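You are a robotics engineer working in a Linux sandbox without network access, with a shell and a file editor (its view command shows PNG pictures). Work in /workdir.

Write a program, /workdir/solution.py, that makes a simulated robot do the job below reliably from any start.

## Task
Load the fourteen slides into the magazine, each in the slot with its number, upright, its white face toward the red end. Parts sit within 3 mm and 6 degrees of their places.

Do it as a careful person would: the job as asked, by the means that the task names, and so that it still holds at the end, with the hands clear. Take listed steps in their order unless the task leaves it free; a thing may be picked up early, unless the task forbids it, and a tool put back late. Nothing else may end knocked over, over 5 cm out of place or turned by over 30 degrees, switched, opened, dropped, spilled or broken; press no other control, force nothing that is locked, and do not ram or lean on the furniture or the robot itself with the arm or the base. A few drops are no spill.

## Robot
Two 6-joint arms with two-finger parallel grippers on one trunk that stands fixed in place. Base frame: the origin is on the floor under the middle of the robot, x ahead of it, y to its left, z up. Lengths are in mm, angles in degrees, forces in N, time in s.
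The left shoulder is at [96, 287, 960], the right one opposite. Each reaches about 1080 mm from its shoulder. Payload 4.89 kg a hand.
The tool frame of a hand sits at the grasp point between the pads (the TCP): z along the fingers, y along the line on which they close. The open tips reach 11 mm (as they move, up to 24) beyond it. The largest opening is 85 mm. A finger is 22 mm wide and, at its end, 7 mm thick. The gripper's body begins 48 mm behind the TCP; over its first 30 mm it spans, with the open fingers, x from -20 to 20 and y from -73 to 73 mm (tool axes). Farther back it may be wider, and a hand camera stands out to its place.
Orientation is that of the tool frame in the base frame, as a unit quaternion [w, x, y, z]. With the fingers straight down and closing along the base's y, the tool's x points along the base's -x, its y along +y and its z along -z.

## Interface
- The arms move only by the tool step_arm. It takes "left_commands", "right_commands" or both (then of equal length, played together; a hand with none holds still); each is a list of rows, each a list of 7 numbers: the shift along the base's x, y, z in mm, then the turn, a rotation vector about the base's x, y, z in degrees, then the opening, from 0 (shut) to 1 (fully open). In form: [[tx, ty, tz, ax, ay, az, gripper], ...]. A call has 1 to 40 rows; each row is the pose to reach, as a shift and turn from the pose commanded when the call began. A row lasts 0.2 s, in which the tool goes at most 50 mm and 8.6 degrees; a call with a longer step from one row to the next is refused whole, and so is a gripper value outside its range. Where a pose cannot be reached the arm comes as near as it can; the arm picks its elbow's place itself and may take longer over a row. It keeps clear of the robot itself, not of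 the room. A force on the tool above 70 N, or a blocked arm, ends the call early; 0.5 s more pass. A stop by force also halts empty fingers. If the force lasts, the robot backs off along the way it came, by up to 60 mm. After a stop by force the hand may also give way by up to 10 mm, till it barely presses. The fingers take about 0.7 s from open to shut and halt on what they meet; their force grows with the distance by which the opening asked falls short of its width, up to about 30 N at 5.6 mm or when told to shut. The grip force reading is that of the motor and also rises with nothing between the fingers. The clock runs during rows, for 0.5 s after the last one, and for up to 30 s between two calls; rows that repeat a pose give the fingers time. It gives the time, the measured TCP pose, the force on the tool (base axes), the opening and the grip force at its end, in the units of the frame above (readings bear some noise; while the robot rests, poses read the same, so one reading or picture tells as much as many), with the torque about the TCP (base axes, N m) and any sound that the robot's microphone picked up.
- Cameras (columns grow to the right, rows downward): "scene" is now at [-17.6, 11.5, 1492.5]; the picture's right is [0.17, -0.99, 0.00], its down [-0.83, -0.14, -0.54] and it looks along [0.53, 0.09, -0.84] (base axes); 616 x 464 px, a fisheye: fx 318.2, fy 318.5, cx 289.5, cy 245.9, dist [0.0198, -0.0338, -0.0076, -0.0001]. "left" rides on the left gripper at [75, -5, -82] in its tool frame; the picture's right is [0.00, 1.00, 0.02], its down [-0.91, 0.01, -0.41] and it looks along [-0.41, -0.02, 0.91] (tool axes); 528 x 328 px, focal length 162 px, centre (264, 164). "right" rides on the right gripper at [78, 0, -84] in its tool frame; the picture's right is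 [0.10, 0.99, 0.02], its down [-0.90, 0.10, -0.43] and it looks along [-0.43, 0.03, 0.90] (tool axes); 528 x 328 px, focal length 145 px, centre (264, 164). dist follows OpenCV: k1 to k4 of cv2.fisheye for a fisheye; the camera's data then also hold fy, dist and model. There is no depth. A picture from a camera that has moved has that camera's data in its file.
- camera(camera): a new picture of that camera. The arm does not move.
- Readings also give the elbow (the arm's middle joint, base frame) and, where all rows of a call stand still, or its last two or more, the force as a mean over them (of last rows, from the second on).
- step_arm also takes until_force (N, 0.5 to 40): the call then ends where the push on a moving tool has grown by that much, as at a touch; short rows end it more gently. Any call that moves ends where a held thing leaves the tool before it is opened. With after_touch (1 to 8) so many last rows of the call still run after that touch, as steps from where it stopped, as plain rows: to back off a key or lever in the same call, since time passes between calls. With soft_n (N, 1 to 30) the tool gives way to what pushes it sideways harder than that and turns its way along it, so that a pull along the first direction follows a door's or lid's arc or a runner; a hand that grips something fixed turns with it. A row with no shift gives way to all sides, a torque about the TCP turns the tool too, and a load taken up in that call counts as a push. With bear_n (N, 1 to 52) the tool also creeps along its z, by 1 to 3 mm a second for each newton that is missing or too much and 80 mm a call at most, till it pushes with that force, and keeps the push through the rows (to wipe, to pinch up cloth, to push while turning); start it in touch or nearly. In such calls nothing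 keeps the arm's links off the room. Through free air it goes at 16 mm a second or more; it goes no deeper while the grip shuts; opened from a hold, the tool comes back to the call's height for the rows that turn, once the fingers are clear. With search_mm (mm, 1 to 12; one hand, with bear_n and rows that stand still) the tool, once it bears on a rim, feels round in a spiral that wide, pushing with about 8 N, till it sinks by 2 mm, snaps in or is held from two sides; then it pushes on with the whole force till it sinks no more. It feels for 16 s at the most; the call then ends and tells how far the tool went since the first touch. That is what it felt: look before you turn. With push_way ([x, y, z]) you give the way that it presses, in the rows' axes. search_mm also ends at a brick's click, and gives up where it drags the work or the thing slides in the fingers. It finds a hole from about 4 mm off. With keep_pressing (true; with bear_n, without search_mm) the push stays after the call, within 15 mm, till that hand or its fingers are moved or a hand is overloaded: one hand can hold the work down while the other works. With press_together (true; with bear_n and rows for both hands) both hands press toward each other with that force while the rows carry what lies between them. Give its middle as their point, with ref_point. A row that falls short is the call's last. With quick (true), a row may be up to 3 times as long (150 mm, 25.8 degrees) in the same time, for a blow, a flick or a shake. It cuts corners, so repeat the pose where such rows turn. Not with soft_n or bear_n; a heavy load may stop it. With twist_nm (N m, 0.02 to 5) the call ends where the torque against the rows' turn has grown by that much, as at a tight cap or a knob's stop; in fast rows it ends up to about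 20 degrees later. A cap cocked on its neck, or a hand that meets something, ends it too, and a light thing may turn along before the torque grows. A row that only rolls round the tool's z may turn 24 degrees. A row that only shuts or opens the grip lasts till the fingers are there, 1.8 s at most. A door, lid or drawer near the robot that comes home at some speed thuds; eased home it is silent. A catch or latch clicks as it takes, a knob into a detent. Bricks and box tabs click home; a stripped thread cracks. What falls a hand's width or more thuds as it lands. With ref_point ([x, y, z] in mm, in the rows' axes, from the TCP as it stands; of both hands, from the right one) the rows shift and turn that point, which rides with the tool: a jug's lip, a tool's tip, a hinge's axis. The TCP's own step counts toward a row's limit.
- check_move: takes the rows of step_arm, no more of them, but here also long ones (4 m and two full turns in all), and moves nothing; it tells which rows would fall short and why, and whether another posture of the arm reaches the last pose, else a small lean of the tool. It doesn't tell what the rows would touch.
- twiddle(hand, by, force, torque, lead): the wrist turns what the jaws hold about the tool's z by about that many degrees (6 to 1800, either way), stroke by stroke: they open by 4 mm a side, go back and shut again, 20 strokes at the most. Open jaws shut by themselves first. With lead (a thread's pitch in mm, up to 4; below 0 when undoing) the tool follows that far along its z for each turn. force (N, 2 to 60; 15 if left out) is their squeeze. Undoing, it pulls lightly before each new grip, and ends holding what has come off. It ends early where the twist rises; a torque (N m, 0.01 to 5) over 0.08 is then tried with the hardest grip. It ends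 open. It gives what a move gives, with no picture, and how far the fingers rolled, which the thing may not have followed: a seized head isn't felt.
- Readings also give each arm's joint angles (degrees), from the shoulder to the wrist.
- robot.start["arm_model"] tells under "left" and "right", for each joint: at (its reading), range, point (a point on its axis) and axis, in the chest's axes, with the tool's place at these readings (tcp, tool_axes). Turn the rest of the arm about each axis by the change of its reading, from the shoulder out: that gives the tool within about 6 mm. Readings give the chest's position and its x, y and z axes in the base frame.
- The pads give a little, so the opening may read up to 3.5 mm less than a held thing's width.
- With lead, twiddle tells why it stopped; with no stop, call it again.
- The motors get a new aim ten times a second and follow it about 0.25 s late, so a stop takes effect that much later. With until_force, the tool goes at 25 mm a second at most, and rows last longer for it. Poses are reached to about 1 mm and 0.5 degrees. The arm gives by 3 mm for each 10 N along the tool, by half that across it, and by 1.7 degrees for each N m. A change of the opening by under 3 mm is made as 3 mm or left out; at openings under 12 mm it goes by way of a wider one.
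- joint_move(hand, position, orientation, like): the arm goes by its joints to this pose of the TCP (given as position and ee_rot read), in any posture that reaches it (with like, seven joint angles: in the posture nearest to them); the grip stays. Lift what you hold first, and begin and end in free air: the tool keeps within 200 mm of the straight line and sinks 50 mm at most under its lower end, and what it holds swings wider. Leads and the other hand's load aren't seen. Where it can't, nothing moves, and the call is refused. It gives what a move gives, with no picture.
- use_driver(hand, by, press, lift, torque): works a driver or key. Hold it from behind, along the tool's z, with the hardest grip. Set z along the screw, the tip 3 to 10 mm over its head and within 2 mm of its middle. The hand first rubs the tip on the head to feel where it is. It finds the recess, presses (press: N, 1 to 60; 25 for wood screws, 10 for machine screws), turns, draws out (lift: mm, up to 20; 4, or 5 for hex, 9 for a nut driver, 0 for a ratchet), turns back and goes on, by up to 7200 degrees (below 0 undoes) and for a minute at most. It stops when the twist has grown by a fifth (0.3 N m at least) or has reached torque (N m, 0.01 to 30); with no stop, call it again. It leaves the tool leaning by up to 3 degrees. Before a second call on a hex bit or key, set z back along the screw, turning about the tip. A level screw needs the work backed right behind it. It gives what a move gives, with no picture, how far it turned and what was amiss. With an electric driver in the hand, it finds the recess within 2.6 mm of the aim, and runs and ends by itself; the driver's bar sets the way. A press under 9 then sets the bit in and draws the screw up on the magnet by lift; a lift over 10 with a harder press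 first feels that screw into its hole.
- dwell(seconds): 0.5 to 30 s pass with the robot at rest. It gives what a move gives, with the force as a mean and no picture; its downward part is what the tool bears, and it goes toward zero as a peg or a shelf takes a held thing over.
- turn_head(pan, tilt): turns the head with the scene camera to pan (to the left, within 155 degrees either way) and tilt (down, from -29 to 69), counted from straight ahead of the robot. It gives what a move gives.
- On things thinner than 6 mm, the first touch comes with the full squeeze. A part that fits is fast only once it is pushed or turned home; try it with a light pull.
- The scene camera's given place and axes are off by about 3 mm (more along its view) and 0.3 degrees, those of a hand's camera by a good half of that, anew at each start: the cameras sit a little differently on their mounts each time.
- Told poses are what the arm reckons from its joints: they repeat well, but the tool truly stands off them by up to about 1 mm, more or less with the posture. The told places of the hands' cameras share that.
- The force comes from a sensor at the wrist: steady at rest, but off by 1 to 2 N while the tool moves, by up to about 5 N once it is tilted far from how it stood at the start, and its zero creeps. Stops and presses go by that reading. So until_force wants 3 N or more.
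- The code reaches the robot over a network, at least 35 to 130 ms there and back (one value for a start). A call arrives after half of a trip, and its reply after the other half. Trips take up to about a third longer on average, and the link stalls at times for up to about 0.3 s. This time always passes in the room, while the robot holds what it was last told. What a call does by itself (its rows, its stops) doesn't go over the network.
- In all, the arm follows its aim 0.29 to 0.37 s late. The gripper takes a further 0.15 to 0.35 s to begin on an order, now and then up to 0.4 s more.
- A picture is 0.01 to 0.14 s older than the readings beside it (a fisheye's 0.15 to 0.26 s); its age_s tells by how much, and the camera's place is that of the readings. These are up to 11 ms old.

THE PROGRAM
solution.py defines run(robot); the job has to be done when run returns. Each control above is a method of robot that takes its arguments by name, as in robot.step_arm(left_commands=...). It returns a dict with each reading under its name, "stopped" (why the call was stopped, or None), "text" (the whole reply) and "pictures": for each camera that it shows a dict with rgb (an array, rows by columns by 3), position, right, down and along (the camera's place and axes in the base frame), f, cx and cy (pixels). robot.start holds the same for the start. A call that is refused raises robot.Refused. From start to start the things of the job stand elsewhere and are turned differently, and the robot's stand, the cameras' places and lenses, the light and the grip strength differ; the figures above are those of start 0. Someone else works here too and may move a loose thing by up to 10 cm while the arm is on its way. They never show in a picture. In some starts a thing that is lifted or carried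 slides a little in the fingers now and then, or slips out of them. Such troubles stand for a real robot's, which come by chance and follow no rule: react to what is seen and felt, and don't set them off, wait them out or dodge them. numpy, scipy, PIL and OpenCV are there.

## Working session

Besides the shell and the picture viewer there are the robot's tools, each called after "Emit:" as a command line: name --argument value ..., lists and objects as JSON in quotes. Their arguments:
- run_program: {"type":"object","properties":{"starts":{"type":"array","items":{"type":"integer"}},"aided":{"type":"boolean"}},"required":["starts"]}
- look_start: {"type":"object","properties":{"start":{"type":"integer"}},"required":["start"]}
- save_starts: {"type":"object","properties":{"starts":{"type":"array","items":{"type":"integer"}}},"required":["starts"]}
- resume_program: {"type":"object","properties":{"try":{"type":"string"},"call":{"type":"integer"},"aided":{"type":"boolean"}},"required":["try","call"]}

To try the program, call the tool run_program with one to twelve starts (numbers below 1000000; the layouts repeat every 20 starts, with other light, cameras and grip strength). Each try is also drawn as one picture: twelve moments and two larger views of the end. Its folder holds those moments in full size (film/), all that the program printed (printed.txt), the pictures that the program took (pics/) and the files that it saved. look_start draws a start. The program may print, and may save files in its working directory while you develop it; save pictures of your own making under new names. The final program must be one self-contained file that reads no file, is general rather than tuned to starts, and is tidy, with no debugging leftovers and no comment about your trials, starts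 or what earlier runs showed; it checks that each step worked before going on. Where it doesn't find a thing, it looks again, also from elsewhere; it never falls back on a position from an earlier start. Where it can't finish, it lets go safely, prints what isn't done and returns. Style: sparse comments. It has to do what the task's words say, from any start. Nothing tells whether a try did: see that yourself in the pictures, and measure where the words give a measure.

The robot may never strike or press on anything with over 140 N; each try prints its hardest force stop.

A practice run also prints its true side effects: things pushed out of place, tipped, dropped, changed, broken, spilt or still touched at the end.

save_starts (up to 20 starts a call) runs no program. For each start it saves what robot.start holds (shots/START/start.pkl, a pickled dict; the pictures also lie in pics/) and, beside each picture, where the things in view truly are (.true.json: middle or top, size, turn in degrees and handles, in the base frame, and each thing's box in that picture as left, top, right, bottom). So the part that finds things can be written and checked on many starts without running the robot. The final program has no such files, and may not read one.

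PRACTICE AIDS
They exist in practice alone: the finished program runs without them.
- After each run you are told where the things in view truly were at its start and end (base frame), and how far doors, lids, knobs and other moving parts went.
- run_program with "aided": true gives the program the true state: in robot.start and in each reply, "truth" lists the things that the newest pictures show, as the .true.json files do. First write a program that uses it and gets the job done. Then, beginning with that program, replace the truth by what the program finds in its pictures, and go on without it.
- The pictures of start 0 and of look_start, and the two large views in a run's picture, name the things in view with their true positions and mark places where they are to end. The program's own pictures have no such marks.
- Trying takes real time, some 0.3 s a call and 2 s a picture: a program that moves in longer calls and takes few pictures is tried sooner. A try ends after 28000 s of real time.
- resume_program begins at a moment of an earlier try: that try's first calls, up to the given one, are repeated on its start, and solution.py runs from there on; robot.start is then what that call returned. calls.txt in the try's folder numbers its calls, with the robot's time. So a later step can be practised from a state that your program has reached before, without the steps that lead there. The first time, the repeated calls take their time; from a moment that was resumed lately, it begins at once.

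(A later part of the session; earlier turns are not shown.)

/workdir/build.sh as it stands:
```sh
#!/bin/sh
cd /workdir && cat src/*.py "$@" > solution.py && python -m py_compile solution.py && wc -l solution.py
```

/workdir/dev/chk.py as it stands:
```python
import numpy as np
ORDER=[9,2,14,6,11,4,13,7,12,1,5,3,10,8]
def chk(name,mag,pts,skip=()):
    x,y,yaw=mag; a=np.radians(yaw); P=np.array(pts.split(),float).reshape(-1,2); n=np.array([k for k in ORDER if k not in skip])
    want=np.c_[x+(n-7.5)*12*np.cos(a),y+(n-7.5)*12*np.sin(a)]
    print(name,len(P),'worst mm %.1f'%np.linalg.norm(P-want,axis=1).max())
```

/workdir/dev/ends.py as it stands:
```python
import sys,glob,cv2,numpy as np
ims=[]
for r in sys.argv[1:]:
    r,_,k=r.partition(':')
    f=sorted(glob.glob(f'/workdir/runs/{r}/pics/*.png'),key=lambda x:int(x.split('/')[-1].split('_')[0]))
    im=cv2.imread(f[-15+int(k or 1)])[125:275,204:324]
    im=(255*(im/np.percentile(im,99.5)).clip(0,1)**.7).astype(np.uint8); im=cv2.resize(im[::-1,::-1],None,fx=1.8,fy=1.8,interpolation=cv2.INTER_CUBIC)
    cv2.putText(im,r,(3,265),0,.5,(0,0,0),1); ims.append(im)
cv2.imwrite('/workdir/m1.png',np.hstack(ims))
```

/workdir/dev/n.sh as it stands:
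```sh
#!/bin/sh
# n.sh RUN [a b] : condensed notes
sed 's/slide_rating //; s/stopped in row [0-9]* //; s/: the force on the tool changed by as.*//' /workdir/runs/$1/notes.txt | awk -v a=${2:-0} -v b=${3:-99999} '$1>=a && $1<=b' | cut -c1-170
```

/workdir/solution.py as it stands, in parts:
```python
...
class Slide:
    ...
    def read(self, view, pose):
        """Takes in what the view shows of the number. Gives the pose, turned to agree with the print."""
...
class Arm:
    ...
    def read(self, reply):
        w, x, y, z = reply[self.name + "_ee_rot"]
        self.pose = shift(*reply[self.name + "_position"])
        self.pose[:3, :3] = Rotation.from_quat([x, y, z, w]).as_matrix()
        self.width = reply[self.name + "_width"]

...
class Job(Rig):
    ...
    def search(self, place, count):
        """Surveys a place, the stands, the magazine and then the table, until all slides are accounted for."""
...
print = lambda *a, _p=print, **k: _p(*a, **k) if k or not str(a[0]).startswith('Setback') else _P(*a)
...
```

Emit:
run_program --starts '[303,308,317]'

```text
start 303: the program ran to its end; ended at 1219 s after 633 calls; force stops 0; side effects: none; picture: runs/043_start303/film.png
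truly, at the start (base frame, mm): slide magazine middle [743.0, 70.0, 765.0], turned 8.0 degrees; mounted slide middle [763.0, -174.0, 782.0], turned 85.0 degrees; mounted slide middle [820.0, 262.0, 795.0], turned 100.0 degrees; mounted slide middle [777.0, -93.0, 782.0], turned 80.0 degrees; mounted slide middle [838.0, -190.0, 795.0], turned -101.0 degrees; mounted slide middle [730.0, 331.0, 782.0], turned -83.0 degrees; mounted slide middle [756.0, 251.0, 783.0], turned -80.0 degrees; mounted slide middle [916.0, -126.0, 807.0], turned 79.0 degrees; mounted slide middle [857.0, 427.0, 807.0], turned 100.0 degrees; mounted slide middle [824.0, -267.0, 795.0], turned 80.0 degrees; mounted slide middle [884.0, 274.0, 807.0], turned 100.0 degrees; mounted slide middle [806.0, 339.0, 795.0], turned -80.0 degrees; mounted slide middle [902.0, -202.0, 807.0], turned -100.0 degrees; mounted slide middle [852.0, -114.0, 795.0], turned 80.0 degrees; mounted slide middle [793.0, 416.0, 795.0], turned -80.0 degrees; sorting stand middle [838.0, -190.0, 770.0], turned -100.0 degrees
truly, at the end (base frame, mm): slide magazine middle [743.0, 70.0, 765.0], turned 8.0 degrees; mounted slide middle [761.0, 73.0, 784.0], turned -82.0 degrees; mounted slide middle [677.0, 61.0, 784.0], turned -82.0 degrees; mounted slide middle [820.0, 81.0, 784.0], turned -82.0 degrees; mounted slide middle [725.0, 68.0, 784.0], turned -82.0 degrees; mounted slide middle [784.0, 75.0, 784.0], turned -82.0 degrees; mounted slide middle [701.0, 64.0, 784.0], turned -82.0 degrees; mounted slide middle [808.0, 79.0, 784.0], turned -82.0 degrees; mounted slide middle [737.0, 69.0, 784.0], turned -82.0 degrees; mounted slide middle [796.0, 78.0, 784.0], turned -82.0 degrees; mounted slide middle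 [665.0, 60.0, 784.0], turned -82.0 degrees; mounted slide middle [713.0, 65.0, 784.0], turned -82.0 degrees; mounted slide middle [689.0, 63.0, 784.0], turned -82.0 degrees; mounted slide middle [772.0, 74.0, 784.0], turned -82.0 degrees; mounted slide middle [749.0, 71.0, 784.0], turned -82.0 degrees
All slides are in their slots.
setbacks 4 round 0 MB 524

start 308: the program ran to its end; ended at 976 s after 540 calls; force stops 0; side effects: none; picture: runs/043_start308/film.png
truly, at the start (base frame, mm): slide magazine middle [703.0, 55.0, 766.0], turned -9.0 degrees; mounted slide middle [941.0, 208.0, 809.0], turned 96.0 degrees; mounted slide middle [830.0, -151.0, 797.0], turned -91.0 degrees; mounted slide middle [812.0, 196.0, 785.0], turned 96.0 degrees; mounted slide middle [749.0, -150.0, 784.0], turned -91.0 degrees; mounted slide middle [753.0, -247.0, 784.0], turned -89.0 degrees; mounted slide middle [828.0, -229.0, 797.0], turned -91.0 degrees; mounted slide middle [926.0, 363.0, 809.0], turned -84.0 degrees; mounted slide middle [893.0, -230.0, 809.0], turned -91.0 degrees; mounted slide middle [789.0, 283.0, 784.0], turned 87.0 degrees; mounted slide middle [862.0, 357.0, 797.0], turned -84.0 degrees; mounted slide middle [827.0, -307.0, 797.0], turned 89.0 degrees; mounted slide middle [877.0, 202.0, 797.0], turned -84.0 degrees; mounted slide middle [895.0, -152.0, 809.0], turned 89.0 degrees; mounted slide middle [869.0, 279.0, 797.0], turned 96.0 degrees; sorting stand middle [869.0, 279.0, 772.0], turned -84.0 degrees
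truly, at the end (base frame, mm): slide magazine middle [703.0, 55.0, 766.0], turned -9.0 degrees; mounted slide middle [721.0, 52.0, 786.0], turned -99.0 degrees; mounted slide middle [637.0, 65.0, 786.0], turned -99.0 degrees; mounted slide middle [780.0, 42.0, 786.0], turned -99.0 degrees; mounted slide middle [686.0, 57.0, 786.0], turned -99.0 degrees; mounted slide middle [744.0, 48.0, 786.0], turned -99.0 degrees; mounted slide middle [662.0, 62.0, 786.0], turned -99.0 degrees; mounted slide middle [768.0, 45.0, 786.0], turned -99.0 degrees; mounted slide middle [697.0, 56.0, 786.0], turned -100.0 degrees; mounted slide middle [756.0, 45.0, 786.0], turned -99.0 degrees; mounted slide middle [626.0, 68.0, 786.0], turned -99.0 degrees; mounted slide middle [673.0, 59.0, 786.0], turned -99.0 degrees; mounted slide middle [650.0, 63.0, 786.0], turned -99.0 degrees; mounted slide middle [732.0, 50.0, 786.0], turned -99.0 degrees; mounted slide middle [709.0, 53.0, 786.0], turned -99.0 degrees
All slides are in their slots.
setbacks 4 round 0 MB 495

start 317: the program ran to its end; ended at 1262 s after 659 calls; force stops 0; side effects: none; picture: runs/043_start317/film.png
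truly, at the start (base frame, mm): slide magazine middle [680.0, 346.0, 761.0], turned -134.0 degrees; mounted slide middle [682.0, 585.0, 791.0], turned 84.0 degrees; mounted slide middle [617.0, 591.0, 779.0], turned 84.0 degrees; mounted slide middle [698.0, 740.0, 791.0], turned 84.0 degrees; mounted slide middle [690.0, 662.0, 791.0], turned 84.0 degrees; mounted slide middle [636.0, 667.0, 778.0], turned 86.0 degrees; mounted slide middle [763.0, 733.0, 803.0], turned 84.0 degrees; mounted slide middle [747.0, 578.0, 803.0], turned 84.0 degrees; mounted slide middle [738.0, 66.0, 791.0], turned 91.0 degrees; mounted slide middle [686.0, 65.0, 778.0], turned 87.0 degrees; mounted slide middle [689.0, 155.0, 778.0], turned -101.0 degrees; mounted slide middle [803.0, 67.0, 803.0], turned 91.0 degrees; mounted slide middle [802.0, 145.0, 803.0], turned 91.0 degrees; mounted slide middle [737.0, 144.0, 791.0], turned -89.0 degrees; mounted slide middle [739.0, -12.0, 791.0], turned 91.0 degrees; sorting stand middle [738.0, 66.0, 766.0], turned -89.0 degrees
truly, at the end (base frame, mm): slide magazine middle [728.0, 332.0, 761.0], turned -136.0 degrees; mounted slide middle [715.0, 319.0, 780.0], turned 134.0 degrees; mounted slide middle [775.0, 378.0, 780.0], turned 134.0 degrees; mounted slide middle [673.0, 277.0, 780.0], turned 134.0 degrees; mounted slide middle [741.0, 345.0, 780.0], turned 134.0 degrees; mounted slide middle [697.0, 303.0, 780.0], turned 134.0 degrees; mounted slide middle [758.0, 361.0, 780.0], turned 134.0 degrees; mounted slide middle [681.0, 286.0, 780.0], turned 135.0 degrees; mounted slide middle [733.0, 335.0, 780.0], turned 134.0 degrees; mounted slide middle [689.0, 294.0, 780.0], turned 134.0 degrees; mounted slide middle [784.0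, 386.0, 780.0], turned 134.0 degrees; mounted slide middle [749.0, 353.0, 780.0], turned 134.0 degrees; mounted slide middle [767.0, 369.0, 780.0], turned 134.0 degrees; mounted slide middle [706.0, 311.0, 780.0], turned 134.0 degrees; mounted slide middle [724.0, 328.0, 780.0], turned 134.0 degrees
All slides are in their slots.
setbacks 2 round 0 MB 491
```

```bash
cd /workdir/dev && python - <<'E'
from chk import *
chk(303,(743,70,8),'761 73 677 61 820 81 725 68 784 75 701 64 808 79 737 69 796 78 665 60 713 65 689 63 772 74 749 71')
chk(308,(703,55,-9),'721 52 637 65 780 42 686 57 744 48 662 62 768 45 697 56 756 45 626 68 673 59 650 63 732 50 709 53')
chk(317,(728,332,-136),'715 319 775 378 673 277 741 345 697 303 758 361 681 286 733 335 689 294 784 386 749 353 767 369 706 311 724 328')
E
for s in 303 308 317; do echo $s; grep "Setback\|find_flat\|MOVED\|find_magazine\|mount" ../runs/043_start$s/notes.txt | cut -c1-140; done
```

```text
303 14 worst mm 1.1
308 14 worst mm 1.6
317 14 worst mm 1.4
303
6 find_magazine 0.80 [737.6  84.1 740.    0.    0.    7.9] 
13 find_magazine 0.81 [731.3  83.3 747.8   0.    0.    7.8] 
23 find_mount_error 0.68 [-1.4 -1.5  0.1] n=5 
34 find_mount_error 0.80 [-2.7  1.  -2.3] n=5 
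54 MOVED stand [ 82.6 -35.7   0.    0.    0.    1.1]
57 Setback: a slide is not where it was seen
66 find_magazine 0.81 [730.6  83.3 747.8   0.    0.    7.7] 
133 Setback: a slide is not where it was seen
205 MOVED stand [ 16.3 -47.3   0.    0.    0.   -5.8]
207 Setback: a slide is not where it was seen
216 find_magazine 0.80 [730.6  83.4 747.8   0.    0.    7.8] 
246 MOVED mag [49.9  3.5  0.   0.   0.  -3.1]
300 MOVED stand [40.9 28.8  0.   0.   0.  -5.3]
302 Setback: a slide is not where it was seen
311 find_magazine 0.78 [731.   83.1 747.8   0.    0.    8.1] 
308
6 find_magazine 0.72 [701.4  59.5 740.    0.    0.   -8.5] 
13 find_magazine 0.73 [694.   58.4 749.3   0.    0.   -8.2] 
23 find_mount_error 0.93 [-0.5  0.1 -0.5] n=5 
34 find_mount_error 0.92 [-1.4  1.4 -6.7] n=5 
82 MOVED stand [10.8  5.3  0.   0.   0.   9.9]
84 Setback: a slide is not where it was seen
115 MOVED stand [18.7 46.4  0.   0.   0.  -9.9]
117 Setback: a slide is not where it was seen
149 find_flat [array([806., 100.])] 
247 MOVED stand [ -1.7 -11.9   0.    0.    0.    6.2]
250 Setback: a slide is not where it was seen
269 find_flat [array([826., 187.]), array([827., 185.])] 
415 MOVED stand [-10.8  -5.1   0.    0.    0.   -8.7]
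417 Setback: a slide is not where it was seen
317
6 find_magazine 0.87 [ 685.2  359.1  740.    -0.    -0.  -134.3] 
13 find_magazine 0.82 [ 727.5  340.3  744.1   -0.    -0.  -135.9] 
23 find_mount_error 0.90 [-0.6 -0.5  2.3] n=5 
34 find_mount_error 0.83 [-0.7 -1.3 -2.6] n=5 
67 MOVED mag [11.1 -4.4  0.   0.   0.   4.2]
116 MOVED stand [-45.2 -77.8   0.    0.    0.    9.6]
118 Setback: a slide is not where it was seen
127 find_magazine 0.83 [ 726.6  338.6  744.1   -0.    -0.  -136.1] 
180 MOVED mag [8.2 8.8 0.  0.  0.  0.3]
206 MOVED mag [23.4  8.8  0.   0.   0.  -7.1]
271 Setback: the slide does not go into slot 13
```

```bash
cd /workdir/dev; ./n.sh 043_start303 128 146; echo; ./n.sh 043_start317 225 310 | grep -v "read_band"
```

```text
131 fit mag 0.94 [-0.1  0.1 -0. ] 
131 read_band 11 0.97 0.88 
131 load DONE 1 t=304 
133 sight 0.09 
133 TROUBLE load a slide is not where it was seen
133 Setback: a slide is not where it was seen
139 track stand 0.80 [ 0.1  0.3 -0. ] 
139 track stand 0.66 [-2.7  0.3  0.9] 
139 find_slides [747. 292.]: 0.84 0.80 0.69 
145 track stand 0.77 [ 0.2 -0.3  0.1] 
145 track stand 0.64 [-4.6 -1.1 -0.1] 
145 find_slides [806. 339.]: 0.82 0.79 0.79 0.71 0.71 0.63 

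228 fit mag 0.94 [-0.8 -0.5 -0.1] 
229 find_hold 0.78 d[ 0.3  0.1  0.1 -0.1 -0.1 -0.3] n=1 
232 fit mag 0.94 [ 0.2  0.1 -0. ] 
236 fit mag 0.96 [ 0.  -0.3 -0. ] 
236 load DONE 4 t=496 (14s)
238 sight 0.78 
240 sight 0.79 
242 sight 0.83 
244 sight 0.84 
244 plan_pick left [ 0.   0.  36.5  0.   0.   0. ] 62.0 slide [746. 578.  59.] n[ 1.  -0.1  0. ] z[ 0. -0. -1.] 
246 sight 0.82 
250 find_hold 0.85 d[-0.1  0.1 -0.3  0.2  0.3 -0.2] n=1 
254 fit mag 0.93 [-0.3  0.2  0.1] 
255 find_hold 0.86 d[ 0.4 -0.3  0.9 -0.2  0.  -0. ] n=1 
257 STOP g/insert/feel (left hand)
264 track mag 0.95 [0.8 0.  0. ] 
264 track mag 0.95 [-0.  0.  0.] 
264 find_slides [728. 332.]:  
264 inspect [13] seated 4 loose 8 
268 fit mag 0.95 [ 0.7 -0.4  0. ] 
269 find_hold 0.88 d[-0.1  0.  -0.4 -0.   0.  -0.1] n=1 
271 STOP g/insert/feel (left hand)
271 TROUBLE load the slide does not go into slot 13
271 Setback: the slide does not go into slot 13
275 STOP let_go/set_down/feel (left hand)
283 find_slides [569. 232.]: 0.77[544. 232.   1.] n[ 0. -0. -1.] z[-1.  0. -0.] 0.53 
285 sight 0.77 
287 sight 0.76 
290 sight 0.76 
292 sight 0.80 
292 plan_pick right [  4.2   0.   35.9  23.5   0.  178.5] 62.0 slide [681. 286.  36.] n[0.7 0.7 0. ] z[ 0.  0. -1.] 
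295 sight 0.70 
297 sight 0.76 
301 find_hold 0.71 d[-0.4 -0.1  0.2 -0.3 -0.1  0.3] n=1 
304 fit mag 0.90 [-0.5 -0.1 -0. ] 
305 find_hold 0.72 d[-0.3  0.2  0.3  0.4 -0.2 -0. ] n=1 
308 fit mag 0.90 [ 0.3 -0.3  0. ] 
```

```bash
cd /workdir/dev && ./n.sh 043_start317 178 236 | grep -v "sight "; echo ...; ./n.sh 043_start317 283 315 | grep "read_band\|DONE\|inspect"
```

```text
180 find_hold 0.79 d[ 0.1 -0.2  0.1  0.2  0.3 -0.3] n=1 
180 read_band 14 0.94 0.78 
180 MOVED mag [8.2 8.8 0.  0.  0.  0.3]
184 fit mag 0.86 [ 0.8  1.  -0.2] 
185 find_hold 0.83 d[ 0.   0.2 -0.1 -0.2 -0.1 -0.5] n=1 
185 read_band 14 0.94 0.79 
188 fit mag 0.84 [-0.  -0.1 -0. ] 
192 fit mag 0.80 [-0.3  0.1 -0.1] 
192 read_band 14 0.96 0.81 
192 load DONE 4 t=393 
198 read_band 9 0.96 0.89 
200 read_band 9 0.96 0.87 
200 plan_pick left [ 0.   0.  36.5  0.   0.   0. ] 62.0 slide [682. 585.  47.] n[ 1.  -0.1 -0. ] z[-0.  0. -1.] 
202 read_band 9 0.95 0.87 
206 find_hold 0.44 d[ 0.  -0.1 -0.3 -0.1  0.4  0.4] n=1 
206 read_band 9 0.96 0.84 
206 MOVED mag [23.4  8.8  0.   0.   0.  -7.1]
210 fit mag 0.15 [-0.3 -0.5 -0.5] 
217 track mag 0.79 [-3.8  9.8  7.1] 
217 track mag 0.91 [-0.9 -0.9  0.1] 
217 find_slides [760. 349.]:  
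220 fit mag 0.94 [ 0.1 -0.5  0.1] 
220 read_band 14 0.92 0.78 
224 fit mag 0.85 [-0.   0.6 -0. ] 
224 read_band 5 0.46 0.45 
224 inspect [13, 14] seated 3 loose 9 
228 fit mag 0.94 [-0.8 -0.5 -0.1] 
229 find_hold 0.78 d[ 0.3  0.1  0.1 -0.1 -0.1 -0.3] n=1 
229 read_band 9 0.95 0.83 
232 fit mag 0.94 [ 0.2  0.1 -0. ] 
236 fit mag 0.96 [ 0.  -0.3 -0. ] 
236 read_band 9 0.96 0.87 
236 load DONE 4 t=496 (14s)
...
290 read_band 14 0.97 0.84 
292 read_band 14 0.96 0.81 
313 read_band 14 0.96 0.82 
313 load DONE 5 t=658 
```

```bash
cd /workdir && ./build.sh && awk 'length>120{print FILENAME": "FNR": "length}' solution.py; python - <<'E'
import ast,re,collections
s=open('/workdir/solution.py').read(); t=ast.parse(s)
words=collections.Counter(re.findall(r'\w+',s))
names=[n.name for n in ast.walk(t) if isinstance(n,(ast.FunctionDef,ast.ClassDef))]+[x.id for n in t.body if isinstance(n,ast.Assign) for g in n.targets for x in ast.walk(g) if isinstance(x,ast.Name)]+[a.asname or a.name for n in t.body if isinstance(n,(ast.Import,ast.ImportFrom)) for a in n.names]
print('unused:',[n for n in names if words[n]<2])
print([l for l in s.split('\n') if re.search(r'\bopen\(|truth|pickle|print\(',l)])
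E
grep -n "^ *#" solution.py | grep -v -- "-----"
```

```text
1662 solution.py
unused: ['run']
['        print(f"Setback: {trouble}")', '    print(f"Not done: slides {missing} are not in their slots." if missing else "All slides are in their slots.")']
27:# Ways to look at a place: swing round it, distance before it, height over it.
29:# Offsets along and across the magazine at which a slot is felt for, in two goes.
177:# Two walls and a shelf, by their lowest and highest corners.
686:# The digits 0 to 9 as bitmaps of 16 by 20 cells of half a millimetre.
```

```bash
cd /workdir && cp solution.py old/final4.py && cp -r src old/src044 && md5sum solution.py
```

```text
e0591c06d34d3edc1e0e6fd165cdd310  solution.py
```

Emit:
run_program --starts '[120340,233101,345662,457184,568925,679406]'

```text
start 120340: the program ran to its end; ended at 1166 s after 627 calls; force stops 0; side effects: none; picture: runs/044_start120340/film.png
truly, at the start (base frame, mm): slide magazine middle [772.0, 113.0, 756.0], turned -178.0 degrees; mounted slide middle [940.0, -138.0, 798.0], turned -117.0 degrees; mounted slide middle [888.0, 553.0, 786.0], turned 59.0 degrees; mounted slide middle [751.0, 453.0, 774.0], turned 59.0 degrees; mounted slide middle [882.0, -109.0, 786.0], turned 63.0 degrees; mounted slide middle [807.0, 419.0, 786.0], turned 59.0 degrees; mounted slide middle [786.0, 538.0, 773.0], turned -115.0 degrees; mounted slide middle [847.0, -179.0, 786.0], turned 63.0 degrees; mounted slide middle [943.0, 519.0, 798.0], turned 59.0 degrees; mounted slide middle [847.0, 486.0, 786.0], turned -121.0 degrees; mounted slide middle [810.0, -75.0, 773.0], turned -114.0 degrees; mounted slide middle [863.0, 386.0, 798.0], turned 59.0 degrees; mounted slide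 middle [975.0, -68.0, 798.0], turned -116.0 degrees; mounted slide middle [916.0, -39.0, 786.0], turned -116.0 degrees; mounted slide middle [858.0, -11.0, 774.0], turned 64.0 degrees; sorting stand middle [847.0, 486.0, 761.0], turned -121.0 degrees
truly, at the end (base frame, mm): slide magazine middle [772.0, 113.0, 756.0], turned -178.0 degrees; mounted slide middle [753.0, 112.0, 776.0], turned 93.0 degrees; mounted slide middle [838.0, 115.0, 776.0], turned 92.0 degrees; mounted slide middle [693.0, 109.0, 776.0], turned 92.0 degrees; mounted slide middle [790.0, 113.0, 776.0], turned 92.0 degrees; mounted slide middle [730.0, 111.0, 776.0], turned 92.0 degrees; mounted slide middle [814.0, 115.0, 776.0], turned 92.0 degrees; mounted slide middle [706.0, 110.0, 776.0], turned 92.0 degrees; mounted slide middle [777.0, 113.0, 775.0], turned 93.0 degrees; mounted slide middle [717.0, 110.0, 776.0], turned 92.0 degrees; mounted slide middle [801.0, 113.0, 776.0], turned 93.0 degrees; mounted slide middle [825.0, 115.0, 776.0], turned 92.0 degrees; mounted slide middle [742.0, 111.0, 776.0], turned 92.0 degrees; mounted slide middle [765.0, 113.0, 776.0], turned 92.0 degrees
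Setback: the slide slipped out of the left hand
Setback: the slide slipped out of the left hand
All slides are in their slots.

start 233101: the program ran to its end; ended at 775 s after 453 calls; force stops 0; side effects: none; picture: runs/044_start233101/film.png
truly, at the start (base frame, mm): slide magazine middle [639.0, 47.0, 754.0], turned -166.0 degrees; mounted slide middle [650.0, 258.0, 772.0], turned 91.0 degrees; mounted slide middle [685.0, -275.0, 784.0], turned 67.0 degrees; mounted slide middle [716.0, -204.0, 784.0], turned 67.0 degrees; mounted slide middle [712.0, 415.0, 784.0], turned -89.0 degrees; mounted slide middle [777.0, 416.0, 796.0], turned -89.0 degrees; mounted slide middle [714.0, 337.0, 784.0], turned 91.0 degrees; mounted slide middle [696.0, -118.0, 771.0], turned -110.0 degrees; mounted slide middle [807.0, -159.0, 796.0], turned 66.0 degrees; mounted slide middle [748.0, -133.0, 784.0], turned 66.0 degrees; mounted slide middle [776.0, -230.0, 796.0], turned 66.0 degrees; mounted slide middle [634.0, 317.0, 771.0], turned 93.0 degrees; mounted slide middle [780.0, 260.0, 796.0], turned 90.0 degrees; mounted slide middle [715.0, 259.0, 784.0], turned -90.0 degrees; mounted slide middle [647.0, -165.0, 771.0], turned 58.0 degrees; sorting stand middle [714.0, 337.0, 759.0], turned -89.0 degrees
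truly, at the end (base frame, mm): slide magazine middle [639.0, 47.0, 754.0], turned -166.0 degrees; mounted slide middle [622.0, 42.0, 774.0], turned 104.0 degrees; mounted slide middle [703.0, 63.0, 774.0], turned 104.0 degrees; mounted slide middle [563.0, 28.0, 774.0], turned 104.0 degrees; mounted slide middle [656.0, 52.0, 774.0], turned 104.0 degrees; mounted slide middle [599.0, 36.0, 774.0], turned 104.0 degrees; mounted slide middle [680.0, 57.0, 774.0], turned 104.0 degrees; mounted slide middle [575.0, 31.0, 774.0], turned 104.0 degrees; mounted slide middle [644.0, 49.0, 774.0], turned 104.0 degrees; mounted slide middle [587.0, 34.0, 774.0], turned 104.0 degrees; mounted slide middle [715.0, 65.0, 774.0], turned 104.0 degrees; mounted slide middle [669.0, 53.0, 774.0], turned 104.0 degrees; mounted slide middle [692.0, 60.0, 774.0], turned 104.0 degrees; mounted slide middle [610.0, 39.0, 774.0], turned 104.0 degrees; mounted slide middle [633.0, 45.0, 774.0], turned 104.0 degrees
All slides are in their slots.

start 345662: the program ran to its end; ended at 707 s after 451 calls; force stops 0; side effects: none; picture: runs/044_start345662/film.png
truly, at the start (base frame, mm): slide magazine middle [609.0, 61.0, 749.0], turned 3.0 degrees; mounted slide middle [777.0, 191.0, 780.0], turned -70.0 degrees; mounted slide middle [634.0, -181.0, 780.0], turned 49.0 degrees; mounted slide middle [583.0, -241.0, 780.0], turned -131.0 degrees; mounted slide middle [722.0, 337.0, 780.0], turned -70.0 degrees; mounted slide middle [592.0, -151.0, 767.0], turned 58.0 degrees; mounted slide middle [625.0, -72.0, 767.0], turned 43.0 degrees; mounted slide middle [734.0, -165.0, 792.0], turned -131.0 degrees; mounted slide middle [783.0, 360.0, 792.0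], turned 110.0 degrees; mounted slide middle [677.0, 236.0, 767.0], turned -71.0 degrees; mounted slide middle [683.0, -224.0, 792.0], turned -131.0 degrees; mounted slide middle [728.0, 176.0, 767.0], turned 108.0 degrees; mounted slide middle [838.0, 214.0, 792.0], turned -70.0 degrees; mounted slide middle [750.0, 264.0, 780.0], turned 110.0 degrees; mounted slide middle [685.0, -122.0, 780.0], turned -131.0 degrees; sorting stand middle [750.0, 264.0, 755.0], turned -70.0 degrees
truly, at the end (base frame, mm): slide magazine middle [609.0, 61.0, 749.0], turned 3.0 degrees; mounted slide middle [627.0, 62.0, 769.0], turned -87.0 degrees; mounted slide middle [687.0, 64.0, 769.0], turned -87.0 degrees; mounted slide middle [591.0, 60.0, 769.0], turned -87.0 degrees; mounted slide middle [651.0, 63.0, 769.0], turned -87.0 degrees; mounted slide middle [567.0, 60.0, 769.0], turned -88.0 degrees; mounted slide middle [675.0, 64.0, 769.0], turned -87.0 degrees; mounted slide middle [603.0, 60.0, 769.0], turned -88.0 degrees; mounted slide middle [663.0, 63.0, 769.0], turned -87.0 degrees; mounted slide middle [531.0, 57.0, 769.0], turned -87.0 degrees; mounted slide middle [578.0, 60.0, 769.0], turned -87.0 degrees; mounted slide middle [555.0, 58.0, 769.0], turned -87.0 degrees; mounted slide middle [639.0, 63.0, 769.0], turned -88.0 degrees; mounted slide middle [615.0, 61.0, 769.0], turned -87.0 degrees
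All slides are in their slots.

start 457184: the program ran to its end; ended at 805 s after 464 calls; force stops 0; side effects: none; picture: runs/044_start457184/film.png
truly, at the start (base frame, mm): slide magazine middle [662.0, 75.0, 749.0], turned -165.0 degrees; mounted slide middle [788.0, 406.0, 792.0], turned 113.0 degrees; mounted slide middle [699.0, 283.0, 768.0], turned 113.0 degrees; mounted slide middle [729.0, 380.0, 780.0], turned 113.0 degrees; mounted slide middle [723.0, 203.0, 767.0], turned -67.0 degrees; mounted slide middle [790.0, 237.0, 780.0], turned 113.0 degrees; mounted slide middle [759.0, 309.0, 780.0], turned -66.0 degrees; mounted slide middle [849.0, 262.0, 792.0], turned 113.0 degrees; mounted slide middle [706.0, -193.0, 767.0], turned -96.0 degrees; mounted slide middle [820.0, -197.0, 792.0], turned -91.0 degrees; mounted slide middle [755.0, -196.0, 780.0], turned -91.0 degrees; mounted slide middle [691.0, -118.0, 768.0], turned 90.0 degrees; mounted slide middle [754.0, -274.0, 780.0], turned 89.0 degrees; mounted slide middle [821.0, -119.0, 792.0], turned 89.0 degrees; mounted slide middle [756.0, -118.0, 780.0], turned -91.0 degrees; sorting stand middle [755.0, -196.0, 755.0], turned -91.0 degrees
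truly, at the end (base frame, mm): slide magazine middle [662.0, 75.0, 749.0], turned -165.0 degrees; mounted slide middle [644.0, 70.0, 769.0], turned 105.0 degrees; mounted slide middle [726.0, 93.0, 769.0], turned 105.0 degrees; mounted slide middle [587.0, 55.0, 769.0], turned 105.0 degrees; mounted slide middle [680.0, 79.0, 769.0], turned 105.0 degrees; mounted slide middle [621.0, 64.0, 769.0], turned 105.0 degrees; mounted slide middle [702.0, 86.0, 769.0], turned 105.0 degrees; mounted slide middle [598.0, 58.0, 769.0], turned 105.0 degrees; mounted slide middle [668.0, 76.0, 769.0], turned 105.0 degrees; mounted slide middle [610.0, 60.0, 769.0], turned 105.0 degrees; mounted slide middle [737.0, 95.0, 769.0], turned 105.0 degrees; mounted slide middle [691.0, 82.0, 769.0], turned 105.0 degrees; mounted slide middle [714.0, 89.0, 769.0], turned 105.0 degrees; mounted slide middle [633.0, 67.0, 769.0], turned 105.0 degrees; mounted slide middle [656.0, 73.0, 769.0], turned 105.0 degrees
All slides are in their slots.

start 568925: the program ran to its end; ended at 742 s after 455 calls; force stops 0; side effects: none; picture: runs/044_start568925/film.png
truly, at the start (base frame, mm): slide magazine middle [556.0, 162.0, 760.0], turned 40.0 degrees; mounted slide middle [659.0, 435.0, 778.0], turned 93.0 degrees; mounted slide middle [675.0, 367.0, 778.0], turned 97.0 degrees; mounted slide middle [789.0, 388.0, 803.0], turned -77.0 degrees; mounted slide middle [691.0, 526.0, 791.0], turned 103.0 degrees; mounted slide middle [726.0, 374.0, 791.0], turned 103.0 degrees; mounted slide middle [754.0, 540.0, 803.0], turned 103.0 degrees; mounted slide middle [708.0, 450.0, 791.0], turned -77.0 degrees; mounted slide middle [654.0, 20.0, 778.0], turned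 104.0 degrees; mounted slide middle [781.0, -28.0, 803.0], turned -79.0 degrees; mounted slide middle [667.0, -61.0, 778.0], turned 96.0 degrees; mounted slide middle [702.0, 36.0, 791.0], turned -79.0 degrees; mounted slide middle [718.0, -41.0, 791.0], turned -79.0 degrees; mounted slide middle [766.0, 48.0, 803.0], turned 101.0 degrees; mounted slide middle [733.0, -118.0, 791.0], turned -79.0 degrees; sorting stand middle [718.0, -41.0, 766.0], turned -79.0 degrees
truly, at the end (base frame, mm): slide magazine middle [556.0, 162.0, 760.0], turned 40.0 degrees; mounted slide middle [570.0, 174.0, 780.0], turned -50.0 degrees; mounted slide middle [507.0, 119.0, 780.0], turned -50.0 degrees; mounted slide middle [616.0, 213.0, 780.0], turned -50.0 degrees; mounted slide middle [543.0, 150.0, 780.0], turned -50.0 degrees; mounted slide middle [589.0, 189.0, 780.0], turned -50.0 degrees; mounted slide middle [524.0, 135.0, 780.0], turned -50.0 degrees; mounted slide middle [607.0, 205.0, 780.0], turned -50.0 degrees; mounted slide middle [552.0, 159.0, 780.0], turned -50.0 degrees; mounted slide middle [597.0, 197.0, 780.0], turned -50.0 degrees; mounted slide middle [498.0, 112.0, 780.0], turned -50.0 degrees; mounted slide middle [534.0, 142.0, 780.0], turned -50.0 degrees; mounted slide middle [515.0, 128.0, 780.0], turned -50.0 degrees; mounted slide middle [579.0, 182.0, 780.0], turned -50.0 degrees; mounted slide middle [562.0, 166.0, 780.0], turned -50.0 degrees
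All slides are in their slots.

start 679406: the program ran to its end; ended at 878 s after 497 calls; force stops 0; side effects: none; picture: runs/044_start679406/film.png
truly, at the start (base frame, mm): slide magazine middle [634.0, 104.0, 753.0], turned 88.0 degrees; mounted slide middle [740.0, -93.0, 795.0], turned 81.0 degrees; mounted slide middle [706.0, 359.0, 783.0], turned 93.0 degrees; mounted slide middle [767.0, 440.0, 795.0], turned -87.0 degrees; mounted slide middle [655.0, 342.0, 770.0], turned -89.0 degrees; mounted slide middle [710.0, 281.0, 783.0], turned 93.0 degrees; mounted slide middle [775.0, 284.0, 795.0], turned 93.0 degrees; mounted slide middle [676.0, -83.0, 783.0], turned -99.0 degrees; mounted slide middle [599.0, -149.0, 771.0], turned 81.0 degrees; mounted slide middle [602.0, -71.0, 770.0], turned 80.0 degrees; mounted slide middle [702.0, 437.0, 783.0], turned -87.0 degrees; mounted slide middle [663.0, -160.0, 783.0], turned 81.0 degrees; mounted slide middle [658.0, 268.0, 770.0], turned -83.0 degrees; mounted slide middle [727.0, -170.0, 795.0], turned -99.0 degrees; mounted slide middle [651.0, -237.0, 783.0], turned -99.0 degrees; sorting stand middle [663.0, -160.0, 758.0], turned -99.0 degrees
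truly, at the end (base frame, mm): slide magazine middle [634.0, 104.0, 753.0], turned 88.0 degrees; mounted slide middle [634.0, 122.0, 773.0], turned -2.0 degrees; mounted slide middle [632.0, 38.0, 773.0], turned -2.0 degrees; mounted slide middle [635.0, 182.0, 773.0], turned -1.0 degrees; mounted slide middle [634.0, 86.0, 773.0], turned -2.0 degrees; mounted slide middle [636.0, 146.0, 773.0], turned -1.0 degrees; mounted slide middle [632.0, 62.0, 773.0], turned -2.0 degrees; mounted slide middle [636.0, 169.0, 773.0], turned -2.0 degrees; mounted slide middle [633.0, 98.0, 773.0], turned -2.0 degrees; mounted slide middle [636.0, 158.0, 773.0], turned -2.0 degrees; mounted slide middle [631.0, 26.0, 773.0], turned -2.0 degrees; mounted slide middle [633.0, 74.0, 773.0], turned -2.0 degrees; mounted slide middle [632.0, 50.0, 773.0], turned -2.0 degrees; mounted slide middle [635.0, 133.0, 773.0], turned -2.0 degrees; mounted slide middle [634.0, 110.0, 773.0], turned -1.0 degrees
Setback: slide 12 is not seen in its slot
All slides are in their slots.
```

```bash
cd /workdir/dev && python - <<'E'
from chk import *
chk(120340,(772,113,-178),'753 112 838 115 693 109 790 113 730 111 814 115 706 110 777 113 717 110 801 113 825 115 742 111 765 113',[1])
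chk(233101,(639,47,-166),'622 42 703 63 563 28 656 52 599 36 680 57 575 31 644 49 587 34 715 65 669 53 692 60 610 39 633 45')
chk(345662,(609,61,3),'627 62 687 64 591 60 651 63 567 60 675 64 603 60 663 63 531 57 578 60 555 58 639 63 615 61',[2])
chk(457184,(662,75,-165),'644 70 726 93 587 55 680 79 621 64 702 86 598 58 668 76 610 60 737 95 691 82 714 89 633 67 656 73')
chk(568925,(556,162,40),'570 174 507 119 616 213 543 150 589 189 524 135 607 205 552 159 597 197 498 112 534 142 515 128 579 182 562 166')
chk(679406,(634,104,88),'634 122 632 38 635 182 634 86 636 146 632 62 636 169 633 98 636 158 631 26 633 74 632 50 635 133 634 110')
E
python ends.py 044_start120340:1 044_start345662:2 044_start679406:12
```

```text
120340 13 worst mm 1.7
233101 14 worst mm 1.5
345662 13 worst mm 1.2
457184 14 worst mm 1.0
568925 14 worst mm 1.8
679406 14 worst mm 1.7
```

View /workdir/m1.png

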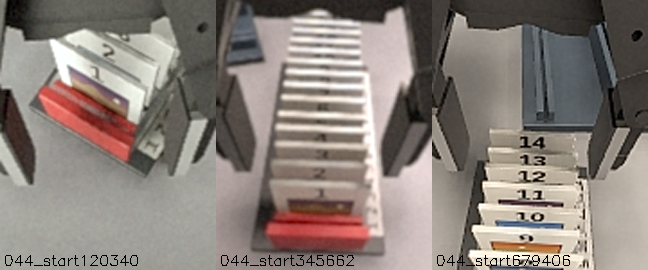

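Emit:
run_program --starts '[781007,892248,903519,134790,245893,356937]'

```text
start 781007: the program ran to its end; ended at 848 s after 518 calls; force stops 0; side effects: none; picture: runs/045_start781007/film.png
truly, at the start (base frame, mm): slide magazine middle [605.0, 92.0, 747.0], turned -9.0 degrees; mounted slide middle [713.0, 390.0, 790.0], turned 73.0 degrees; mounted slide middle [532.0, 291.0, 765.0], turned 78.0 degrees; mounted slide middle [650.0, 408.0, 778.0], turned 73.0 degrees; mounted slide middle [628.0, 334.0, 778.0], turned 73.0 degrees; mounted slide middle [668.0, 240.0, 790.0], turned -107.0 degrees; mounted slide middle [606.0, 259.0, 778.0], turned 73.0 degrees; mounted slide middle [577.0, 340.0, 765.0], turned -101.0 degrees; mounted slide middle [677.0, -84.0, 790.0], turned 132.0 degrees; mounted slide middle [729.0, -142.0, 790.0], turned -48.0 degrees; mounted slide middle [681.0, -185.0, 778.0], turned -48.0 degrees; mounted slide middle [629.0, -127.0, 778.0], turned -48.0 degrees; mounted slide middle [733.0, -243.0, 778.0], turned 132.0 degrees; mounted slide middle [576.0, -181.0, 765.0], turned 130.0 degrees; mounted slide middle [637.0, -213.0, 765.0], turned -45.0 degrees; sorting stand middle [628.0, 334.0, 753.0], turned -107.0 degrees
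truly, at the end (base frame, mm): slide magazine middle [605.0, 92.0, 747.0], turned -9.0 degrees; mounted slide middle [623.0, 89.0, 767.0], turned -99.0 degrees; mounted slide middle [540.0, 102.0, 767.0], turned -99.0 degrees; mounted slide middle [682.0, 80.0, 767.0], turned -99.0 degrees; mounted slide middle [588.0, 94.0, 767.0], turned -99.0 degrees; mounted slide middle [646.0, 85.0, 767.0], turned -99.0 degrees; mounted slide middle [564.0, 99.0, 767.0], turned -99.0 degrees; mounted slide middle [670.0, 81.0, 767.0], turned -99.0 degrees; mounted slide middle [599.0, 93.0, 767.0], turned -99.0 degrees; mounted slide middle [658.0, 83.0, 767.0], turned -99.0 degrees; mounted slide middle [528.0, 105.0, 767.0], turned -99.0 degrees; mounted slide middle [576.0, 97.0, 767.0], turned -99.0 degrees; mounted slide middle [552.0, 101.0, 767.0], turned -99.0 degrees; mounted slide middle [635.0, 88.0, 767.0], turned -99.0 degrees; mounted slide middle [611.0, 90.0, 767.0], turned -99.0 degrees
Setback: the slide does not go into slot 7
All slides are in their slots.

start 892248: the program ran to its end; ended at 857 s after 506 calls; force stops 0; side effects: none; picture: runs/045_start892248/film.png
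truly, at the start (base frame, mm): slide magazine middle [703.0, 55.0, 766.0], turned -9.0 degrees; mounted slide middle [941.0, 208.0, 809.0], turned 96.0 degrees; mounted slide middle [830.0, -151.0, 797.0], turned -91.0 degrees; mounted slide middle [812.0, 196.0, 785.0], turned 96.0 degrees; mounted slide middle [749.0, -150.0, 784.0], turned -91.0 degrees; mounted slide middle [753.0, -247.0, 784.0], turned -89.0 degrees; mounted slide middle [828.0, -229.0, 797.0], turned -91.0 degrees; mounted slide middle [926.0, 363.0, 809.0], turned -84.0 degrees; mounted slide middle [893.0, -230.0, 809.0], turned -91.0 degrees; mounted slide middle [789.0, 283.0, 784.0], turned 87.0 degrees; mounted slide middle [862.0, 357.0, 797.0], turned -84.0 degrees; mounted slide middle [827.0, -307.0, 797.0], turned 89.0 degrees; mounted slide middle [877.0, 202.0, 797.0], turned -84.0 degrees; mounted slide middle [895.0, -152.0, 809.0], turned 89.0 degrees; mounted slide middle [869.0, 279.0, 797.0], turned 96.0 degrees; sorting stand middle [869.0, 279.0, 772.0], turned -84.0 degrees
truly, at the end (base frame, mm): slide magazine middle [703.0, 55.0, 766.0], turned -9.0 degrees; mounted slide middle [720.0, 52.0, 786.0], turned -99.0 degrees; mounted slide middle [638.0, 66.0, 786.0], turned -99.0 degrees; mounted slide middle [780.0, 42.0, 786.0], turned -99.0 degrees; mounted slide middle [685.0, 58.0, 786.0], turned -99.0 degrees; mounted slide middle [744.0, 49.0, 786.0], turned -99.0 degrees; mounted slide middle [661.0, 62.0, 786.0], turned -99.0 degrees; mounted slide middle [768.0, 44.0, 786.0], turned -99.0 degrees; mounted slide middle [697.0, 55.0, 786.0], turned -99.0 degrees; mounted slide middle [756.0, 47.0, 786.0], turned -99.0 degrees; mounted slide middle [626.0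, 68.0, 786.0], turned -99.0 degrees; mounted slide middle [673.0, 60.0, 786.0], turned -99.0 degrees; mounted slide middle [649.0, 63.0, 786.0], turned -99.0 degrees; mounted slide middle [732.0, 50.0, 786.0], turned -99.0 degrees; mounted slide middle [709.0, 53.0, 786.0], turned -99.0 degrees
Setback: the slide slipped out of the left hand
Setback: the slide slipped out of the right hand
All slides are in their slots.

start 903519: the program ran to its end; ended at 828 s after 460 calls; force stops 0; side effects: none; picture: runs/045_start903519/film.png
truly, at the start (base frame, mm): slide magazine middle [640.0, 114.0, 756.0], turned 178.0 degrees; mounted slide middle [710.0, 334.0, 787.0], turned -87.0 degrees; mounted slide middle [724.0, -99.0, 774.0], turned -99.0 degrees; mounted slide middle [637.0, 269.0, 774.0], turned -84.0 degrees; mounted slide middle [714.0, 256.0, 787.0], turned 93.0 degrees; mounted slide middle [771.0, 416.0, 799.0], turned -87.0 degrees; mounted slide middle [776.0, -101.0, 787.0], turned 86.0 degrees; mounted slide middle [770.0, -178.0, 787.0], turned 86.0 degrees; mounted slide middle [692.0, -166.0, 774.0], turned -91.0 degrees; mounted slide middle [779.0, 260.0, 799.0], turned -87.0 degrees; mounted slide middle [667.0, 325.0, 774.0], turned 108.0 degrees; mounted slide middle [764.0, -256.0, 787.0], turned 86.0 degrees; mounted slide middle [706.0, 412.0, 787.0], turned 93.0 degrees; mounted slide middle [835.0, -183.0, 799.0], turned -94.0 degrees; mounted slide middle [841.0, -106.0, 799.0], turned -94.0 degrees; sorting stand middle [770.0, -178.0, 762.0], turned -94.0 degrees
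truly, at the end (base frame, mm): slide magazine middle [640.0, 114.0, 756.0], turned 178.0 degrees; mounted slide middle [621.0, 114.0, 776.0], turned 88.0 degrees; mounted slide middle [706.0, 111.0, 776.0], turned 88.0 degrees; mounted slide middle [562.0, 118.0, 776.0], turned 88.0 degrees; mounted slide middle [658.0, 114.0, 776.0], turned 88.0 degrees; mounted slide middle [597.0, 115.0, 776.0], turned 88.0 degrees; mounted slide middle [682.0, 112.0, 776.0], turned 87.0 degrees; mounted slide middle [574.0, 117.0, 776.0], turned 88.0 degrees; mounted slide middle [645.0, 114.0, 776.0], turned 88.0 degrees; mounted slide middle [586.0, 117.0, 776.0], turned 88.0 degrees; mounted slide middle [718.0, 111.0, 776.0], turned 88.0 degrees; mounted slide middle [670.0, 112.0, 776.0], turned 88.0 degrees; mounted slide middle [693.0, 111.0, 776.0], turned 88.0 degrees; mounted slide middle [609.0, 115.0, 776.0], turned 88.0 degrees; mounted slide middle [634.0, 115.0, 776.0], turned 88.0 degrees
Setback: the slide slipped out of the right hand
All slides are in their slots.

start 134790: the program ran to its end; ended at 809 s after 493 calls; force stops 0; side effects: none; picture: runs/045_start134790/film.png
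truly, at the start (base frame, mm): slide magazine middle [656.0, 16.0, 753.0], turned 33.0 degrees; mounted slide middle [767.0, 368.0, 784.0], turned -131.0 degrees; mounted slide middle [716.0, 309.0, 784.0], turned 49.0 degrees; mounted slide middle [664.0, 250.0, 784.0], turned 49.0 degrees; mounted slide middle [713.0, 208.0, 796.0], turned 48.0 degrees; mounted slide middle [565.0, -148.0, 772.0], turned 90.0 degrees; mounted slide middle [816.0, 325.0, 796.0], turned 49.0 degrees; mounted slide middle [686.0, 335.0, 771.0], turned 57.0 degrees; mounted slide middle [631.0, -226.0, 784.0], turned 90.0 degrees; mounted slide middle [551.0, -222.0, 771.0], turned 95.0 degrees; mounted slide middle [696.0, -225.0, 796.0], turned -90.0 degrees; mounted slide middle [630.0, -148.0, 784.0], turned 90.0 degrees; mounted slide middle [631.0, -304.0, 784.0], turned 90.0 degrees; mounted slide middle [695.0, -147.0, 796.0], turned 90.0 degrees; mounted slide middle [616.0, 293.0, 772.0], turned 49.0 degrees; sorting stand middle [631.0, -226.0, 759.0], turned -90.0 degrees
truly, at the end (base frame, mm): slide magazine middle [656.0, 16.0, 753.0], turned 33.0 degrees; mounted slide middle [672.0, 26.0, 773.0], turned -57.0 degrees; mounted slide middle [601.0, -21.0, 773.0], turned -57.0 degrees; mounted slide middle [722.0, 59.0, 773.0], turned -57.0 degrees; mounted slide middle [641.0, 6.0, 773.0], turned -57.0 degrees; mounted slide middle [691.0, 39.0, 773.0], turned -57.0 degrees; mounted slide middle [621.0, -7.0, 773.0], turned -57.0 degrees; mounted slide middle [711.0, 53.0, 773.0], turned -57.0 degrees; mounted slide middle [652.0, 12.0, 773.0], turned -57.0 degrees; mounted slide middle [701.0, 46.0, 773.0], turned -57.0 degrees; mounted slide middle [591.0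, -27.0, 773.0], turned -57.0 degrees; mounted slide middle [631.0, 0.0, 773.0], turned -57.0 degrees; mounted slide middle [611.0, -14.0, 773.0], turned -57.0 degrees; mounted slide middle [682.0, 32.0, 773.0], turned -57.0 degrees; mounted slide middle [661.0, 19.0, 773.0], turned -57.0 degrees
All slides are in their slots.

start 245893: the program ran to its end; ended at 684 s after 427 calls; force stops 0; side effects: none; picture: runs/045_start245893/film.png
truly, at the start (base frame, mm): slide magazine middle [587.0, 152.0, 759.0], turned 2.0 degrees; mounted slide middle [690.0, 466.0, 802.0], turned 97.0 degrees; mounted slide middle [568.0, 290.0, 777.0], turned 102.0 degrees; mounted slide middle [644.0, 303.0, 790.0], turned -83.0 degrees; mounted slide middle [698.0, -179.0, 790.0], turned -76.0 degrees; mounted slide middle [709.0, 311.0, 802.0], turned -83.0 degrees; mounted slide middle [592.0, 355.0, 777.0], turned 110.0 degrees; mounted slide middle [625.0, -95.0, 777.0], turned 98.0 degrees; mounted slide middle [635.0, 381.0, 790.0], turned -83.0 degrees; mounted slide middle [678.0, -103.0, 790.0], turned -76.0 degrees; mounted slide middle [625.0, 458.0, 790.0], turned -83.0 degrees; mounted slide middle [741.0, -87.0, 802.0], turned -76.0 degrees; mounted slide middle [596.0, -44.0, 778.0], turned 104.0 degrees; mounted slide middle [722.0, -12.0, 802.0], turned 104.0 degrees; mounted slide middle [659.0, -28.0, 790.0], turned -76.0 degrees; sorting stand middle [678.0, -103.0, 765.0], turned -76.0 degrees
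truly, at the end (base frame, mm): slide magazine middle [587.0, 152.0, 759.0], turned 2.0 degrees; mounted slide middle [605.0, 153.0, 779.0], turned -88.0 degrees; mounted slide middle [521.0, 149.0, 779.0], turned -88.0 degrees; mounted slide middle [665.0, 156.0, 779.0], turned -88.0 degrees; mounted slide middle [568.0, 152.0, 779.0], turned -88.0 degrees; mounted slide middle [629.0, 154.0, 779.0], turned -88.0 degrees; mounted slide middle [545.0, 151.0, 779.0], turned -88.0 degrees; mounted slide middle [653.0, 155.0, 779.0], turned -88.0 degrees; mounted slide middle [581.0, 153.0, 779.0], turned -88.0 degrees; mounted slide middle [641.0, 155.0, 779.0], turned -88.0 degrees; mounted slide middle [509.0, 150.0, 779.0], turned -88.0 degrees; mounted slide middle [557.0, 152.0, 779.0], turned -88.0 degrees; mounted slide middle [533.0, 150.0, 779.0], turned -88.0 degrees; mounted slide middle [617.0, 154.0, 779.0], turned -88.0 degrees; mounted slide middle [593.0, 153.0, 779.0], turned -88.0 degrees
All slides are in their slots.

start 356937: the program ran to its end; ended at 1242 s after 615 calls; force stops 0; side effects: none; picture: runs/045_start356937/film.png
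truly, at the start (base frame, mm): slide magazine middle [680.0, 346.0, 761.0], turned -134.0 degrees; mounted slide middle [682.0, 585.0, 791.0], turned 84.0 degrees; mounted slide middle [617.0, 591.0, 779.0], turned 84.0 degrees; mounted slide middle [698.0, 740.0, 791.0], turned 84.0 degrees; mounted slide middle [690.0, 662.0, 791.0], turned 84.0 degrees; mounted slide middle [636.0, 667.0, 778.0], turned 86.0 degrees; mounted slide middle [763.0, 733.0, 803.0], turned 84.0 degrees; mounted slide middle [747.0, 578.0, 803.0], turned 84.0 degrees; mounted slide middle [738.0, 66.0, 791.0], turned 91.0 degrees; mounted slide middle [686.0, 65.0, 778.0], turned 87.0 degrees; mounted slide middle [689.0, 155.0, 778.0], turned -101.0 degrees; mounted slide middle [803.0, 67.0, 803.0], turned 91.0 degrees; mounted slide middle [802.0, 145.0, 803.0], turned 91.0 degrees; mounted slide middle [737.0, 144.0, 791.0], turned -89.0 degrees; mounted slide middle [739.0, -12.0, 791.0], turned 91.0 degrees; sorting stand middle [738.0, 66.0, 766.0], turned -89.0 degrees
truly, at the end (base frame, mm): slide magazine middle [680.0, 346.0, 761.0], turned -134.0 degrees; mounted slide middle [667.0, 333.0, 780.0], turned 136.0 degrees; mounted slide middle [726.0, 393.0, 780.0], turned 135.0 degrees; mounted slide middle [625.0, 290.0, 780.0], turned 136.0 degrees; mounted slide middle [692.0, 359.0, 780.0], turned 136.0 degrees; mounted slide middle [650.0, 316.0, 780.0], turned 136.0 degrees; mounted slide middle [709.0, 376.0, 780.0], turned 136.0 degrees; mounted slide middle [633.0, 299.0, 780.0], turned 136.0 degrees; mounted slide middle [684.0, 350.0, 780.0], turned 136.0 degrees; mounted slide middle [641.0, 307.0, 780.0], turned 136.0 degrees; mounted slide middle [735.0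, 401.0, 780.0], turned 136.0 degrees; mounted slide middle [701.0, 368.0, 780.0], turned 136.0 degrees; mounted slide middle [717.0, 385.0, 780.0], turned 136.0 degrees; mounted slide middle [658.0, 325.0, 780.0], turned 136.0 degrees; mounted slide middle [675.0, 342.0, 780.0], turned 136.0 degrees
Setback: the slide slipped out of the left hand
Setback: no handover brings the slide upright
Setback: the slide slipped out of the left hand
Setback: no handover brings the slide upright
All slides are in their slots.
```

```bash
cd /workdir/dev && python - <<'E'
from chk import *
chk(781007,(605,92,-9),'623 89 540 102 682 80 588 94 646 85 564 99 670 81 599 93 658 83 528 105 576 97 552 101 635 88 611 90')
chk(892248,(703,55,-9),'720 52 638 66 780 42 685 58 744 49 661 62 768 44 697 55 756 47 626 68 673 60 649 63 732 50 709 53')
chk(903519,(640,114,178),'621 114 706 111 562 118 658 114 597 115 682 112 574 117 645 114 586 117 718 111 670 112 693 111 609 115 634 115')
chk(134790,(656,16,33),'672 26 601 -21 722 59 641 6 691 39 621 -7 711 53 652 12 701 46 591 -27 631 0 611 -14 682 32 661 19')
chk(245893,(587,152,2),'605 153 521 149 665 156 568 152 629 154 545 151 653 155 581 153 641 155 509 150 557 152 533 150 617 154 593 153')
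chk(356937,(680,346,-134),'667 333 726 393 625 290 692 359 650 316 709 376 633 299 684 350 641 307 735 401 701 368 717 385 658 325 675 342')
E
cd .. && md5sum solution.py old/final4.py runs/04[45]_*/solution.py | cut -c1-32 | sort | uniq -c; python -c "
from PIL import Image
im=Image.open('runs/045_start356937/film.png'); print(im.size); im.thumbnail((1200,1200)); im.save('m1.png')"
```

```text
781007 14 worst mm 1.1
892248 14 worst mm 1.1
903519 14 worst mm 1.5
134790 14 worst mm 1.3
245893 14 worst mm 1.3
356937 14 worst mm 1.5
     14 e0591c06d34d3edc1e0e6fd165cdd310
(1280, 1000)
```

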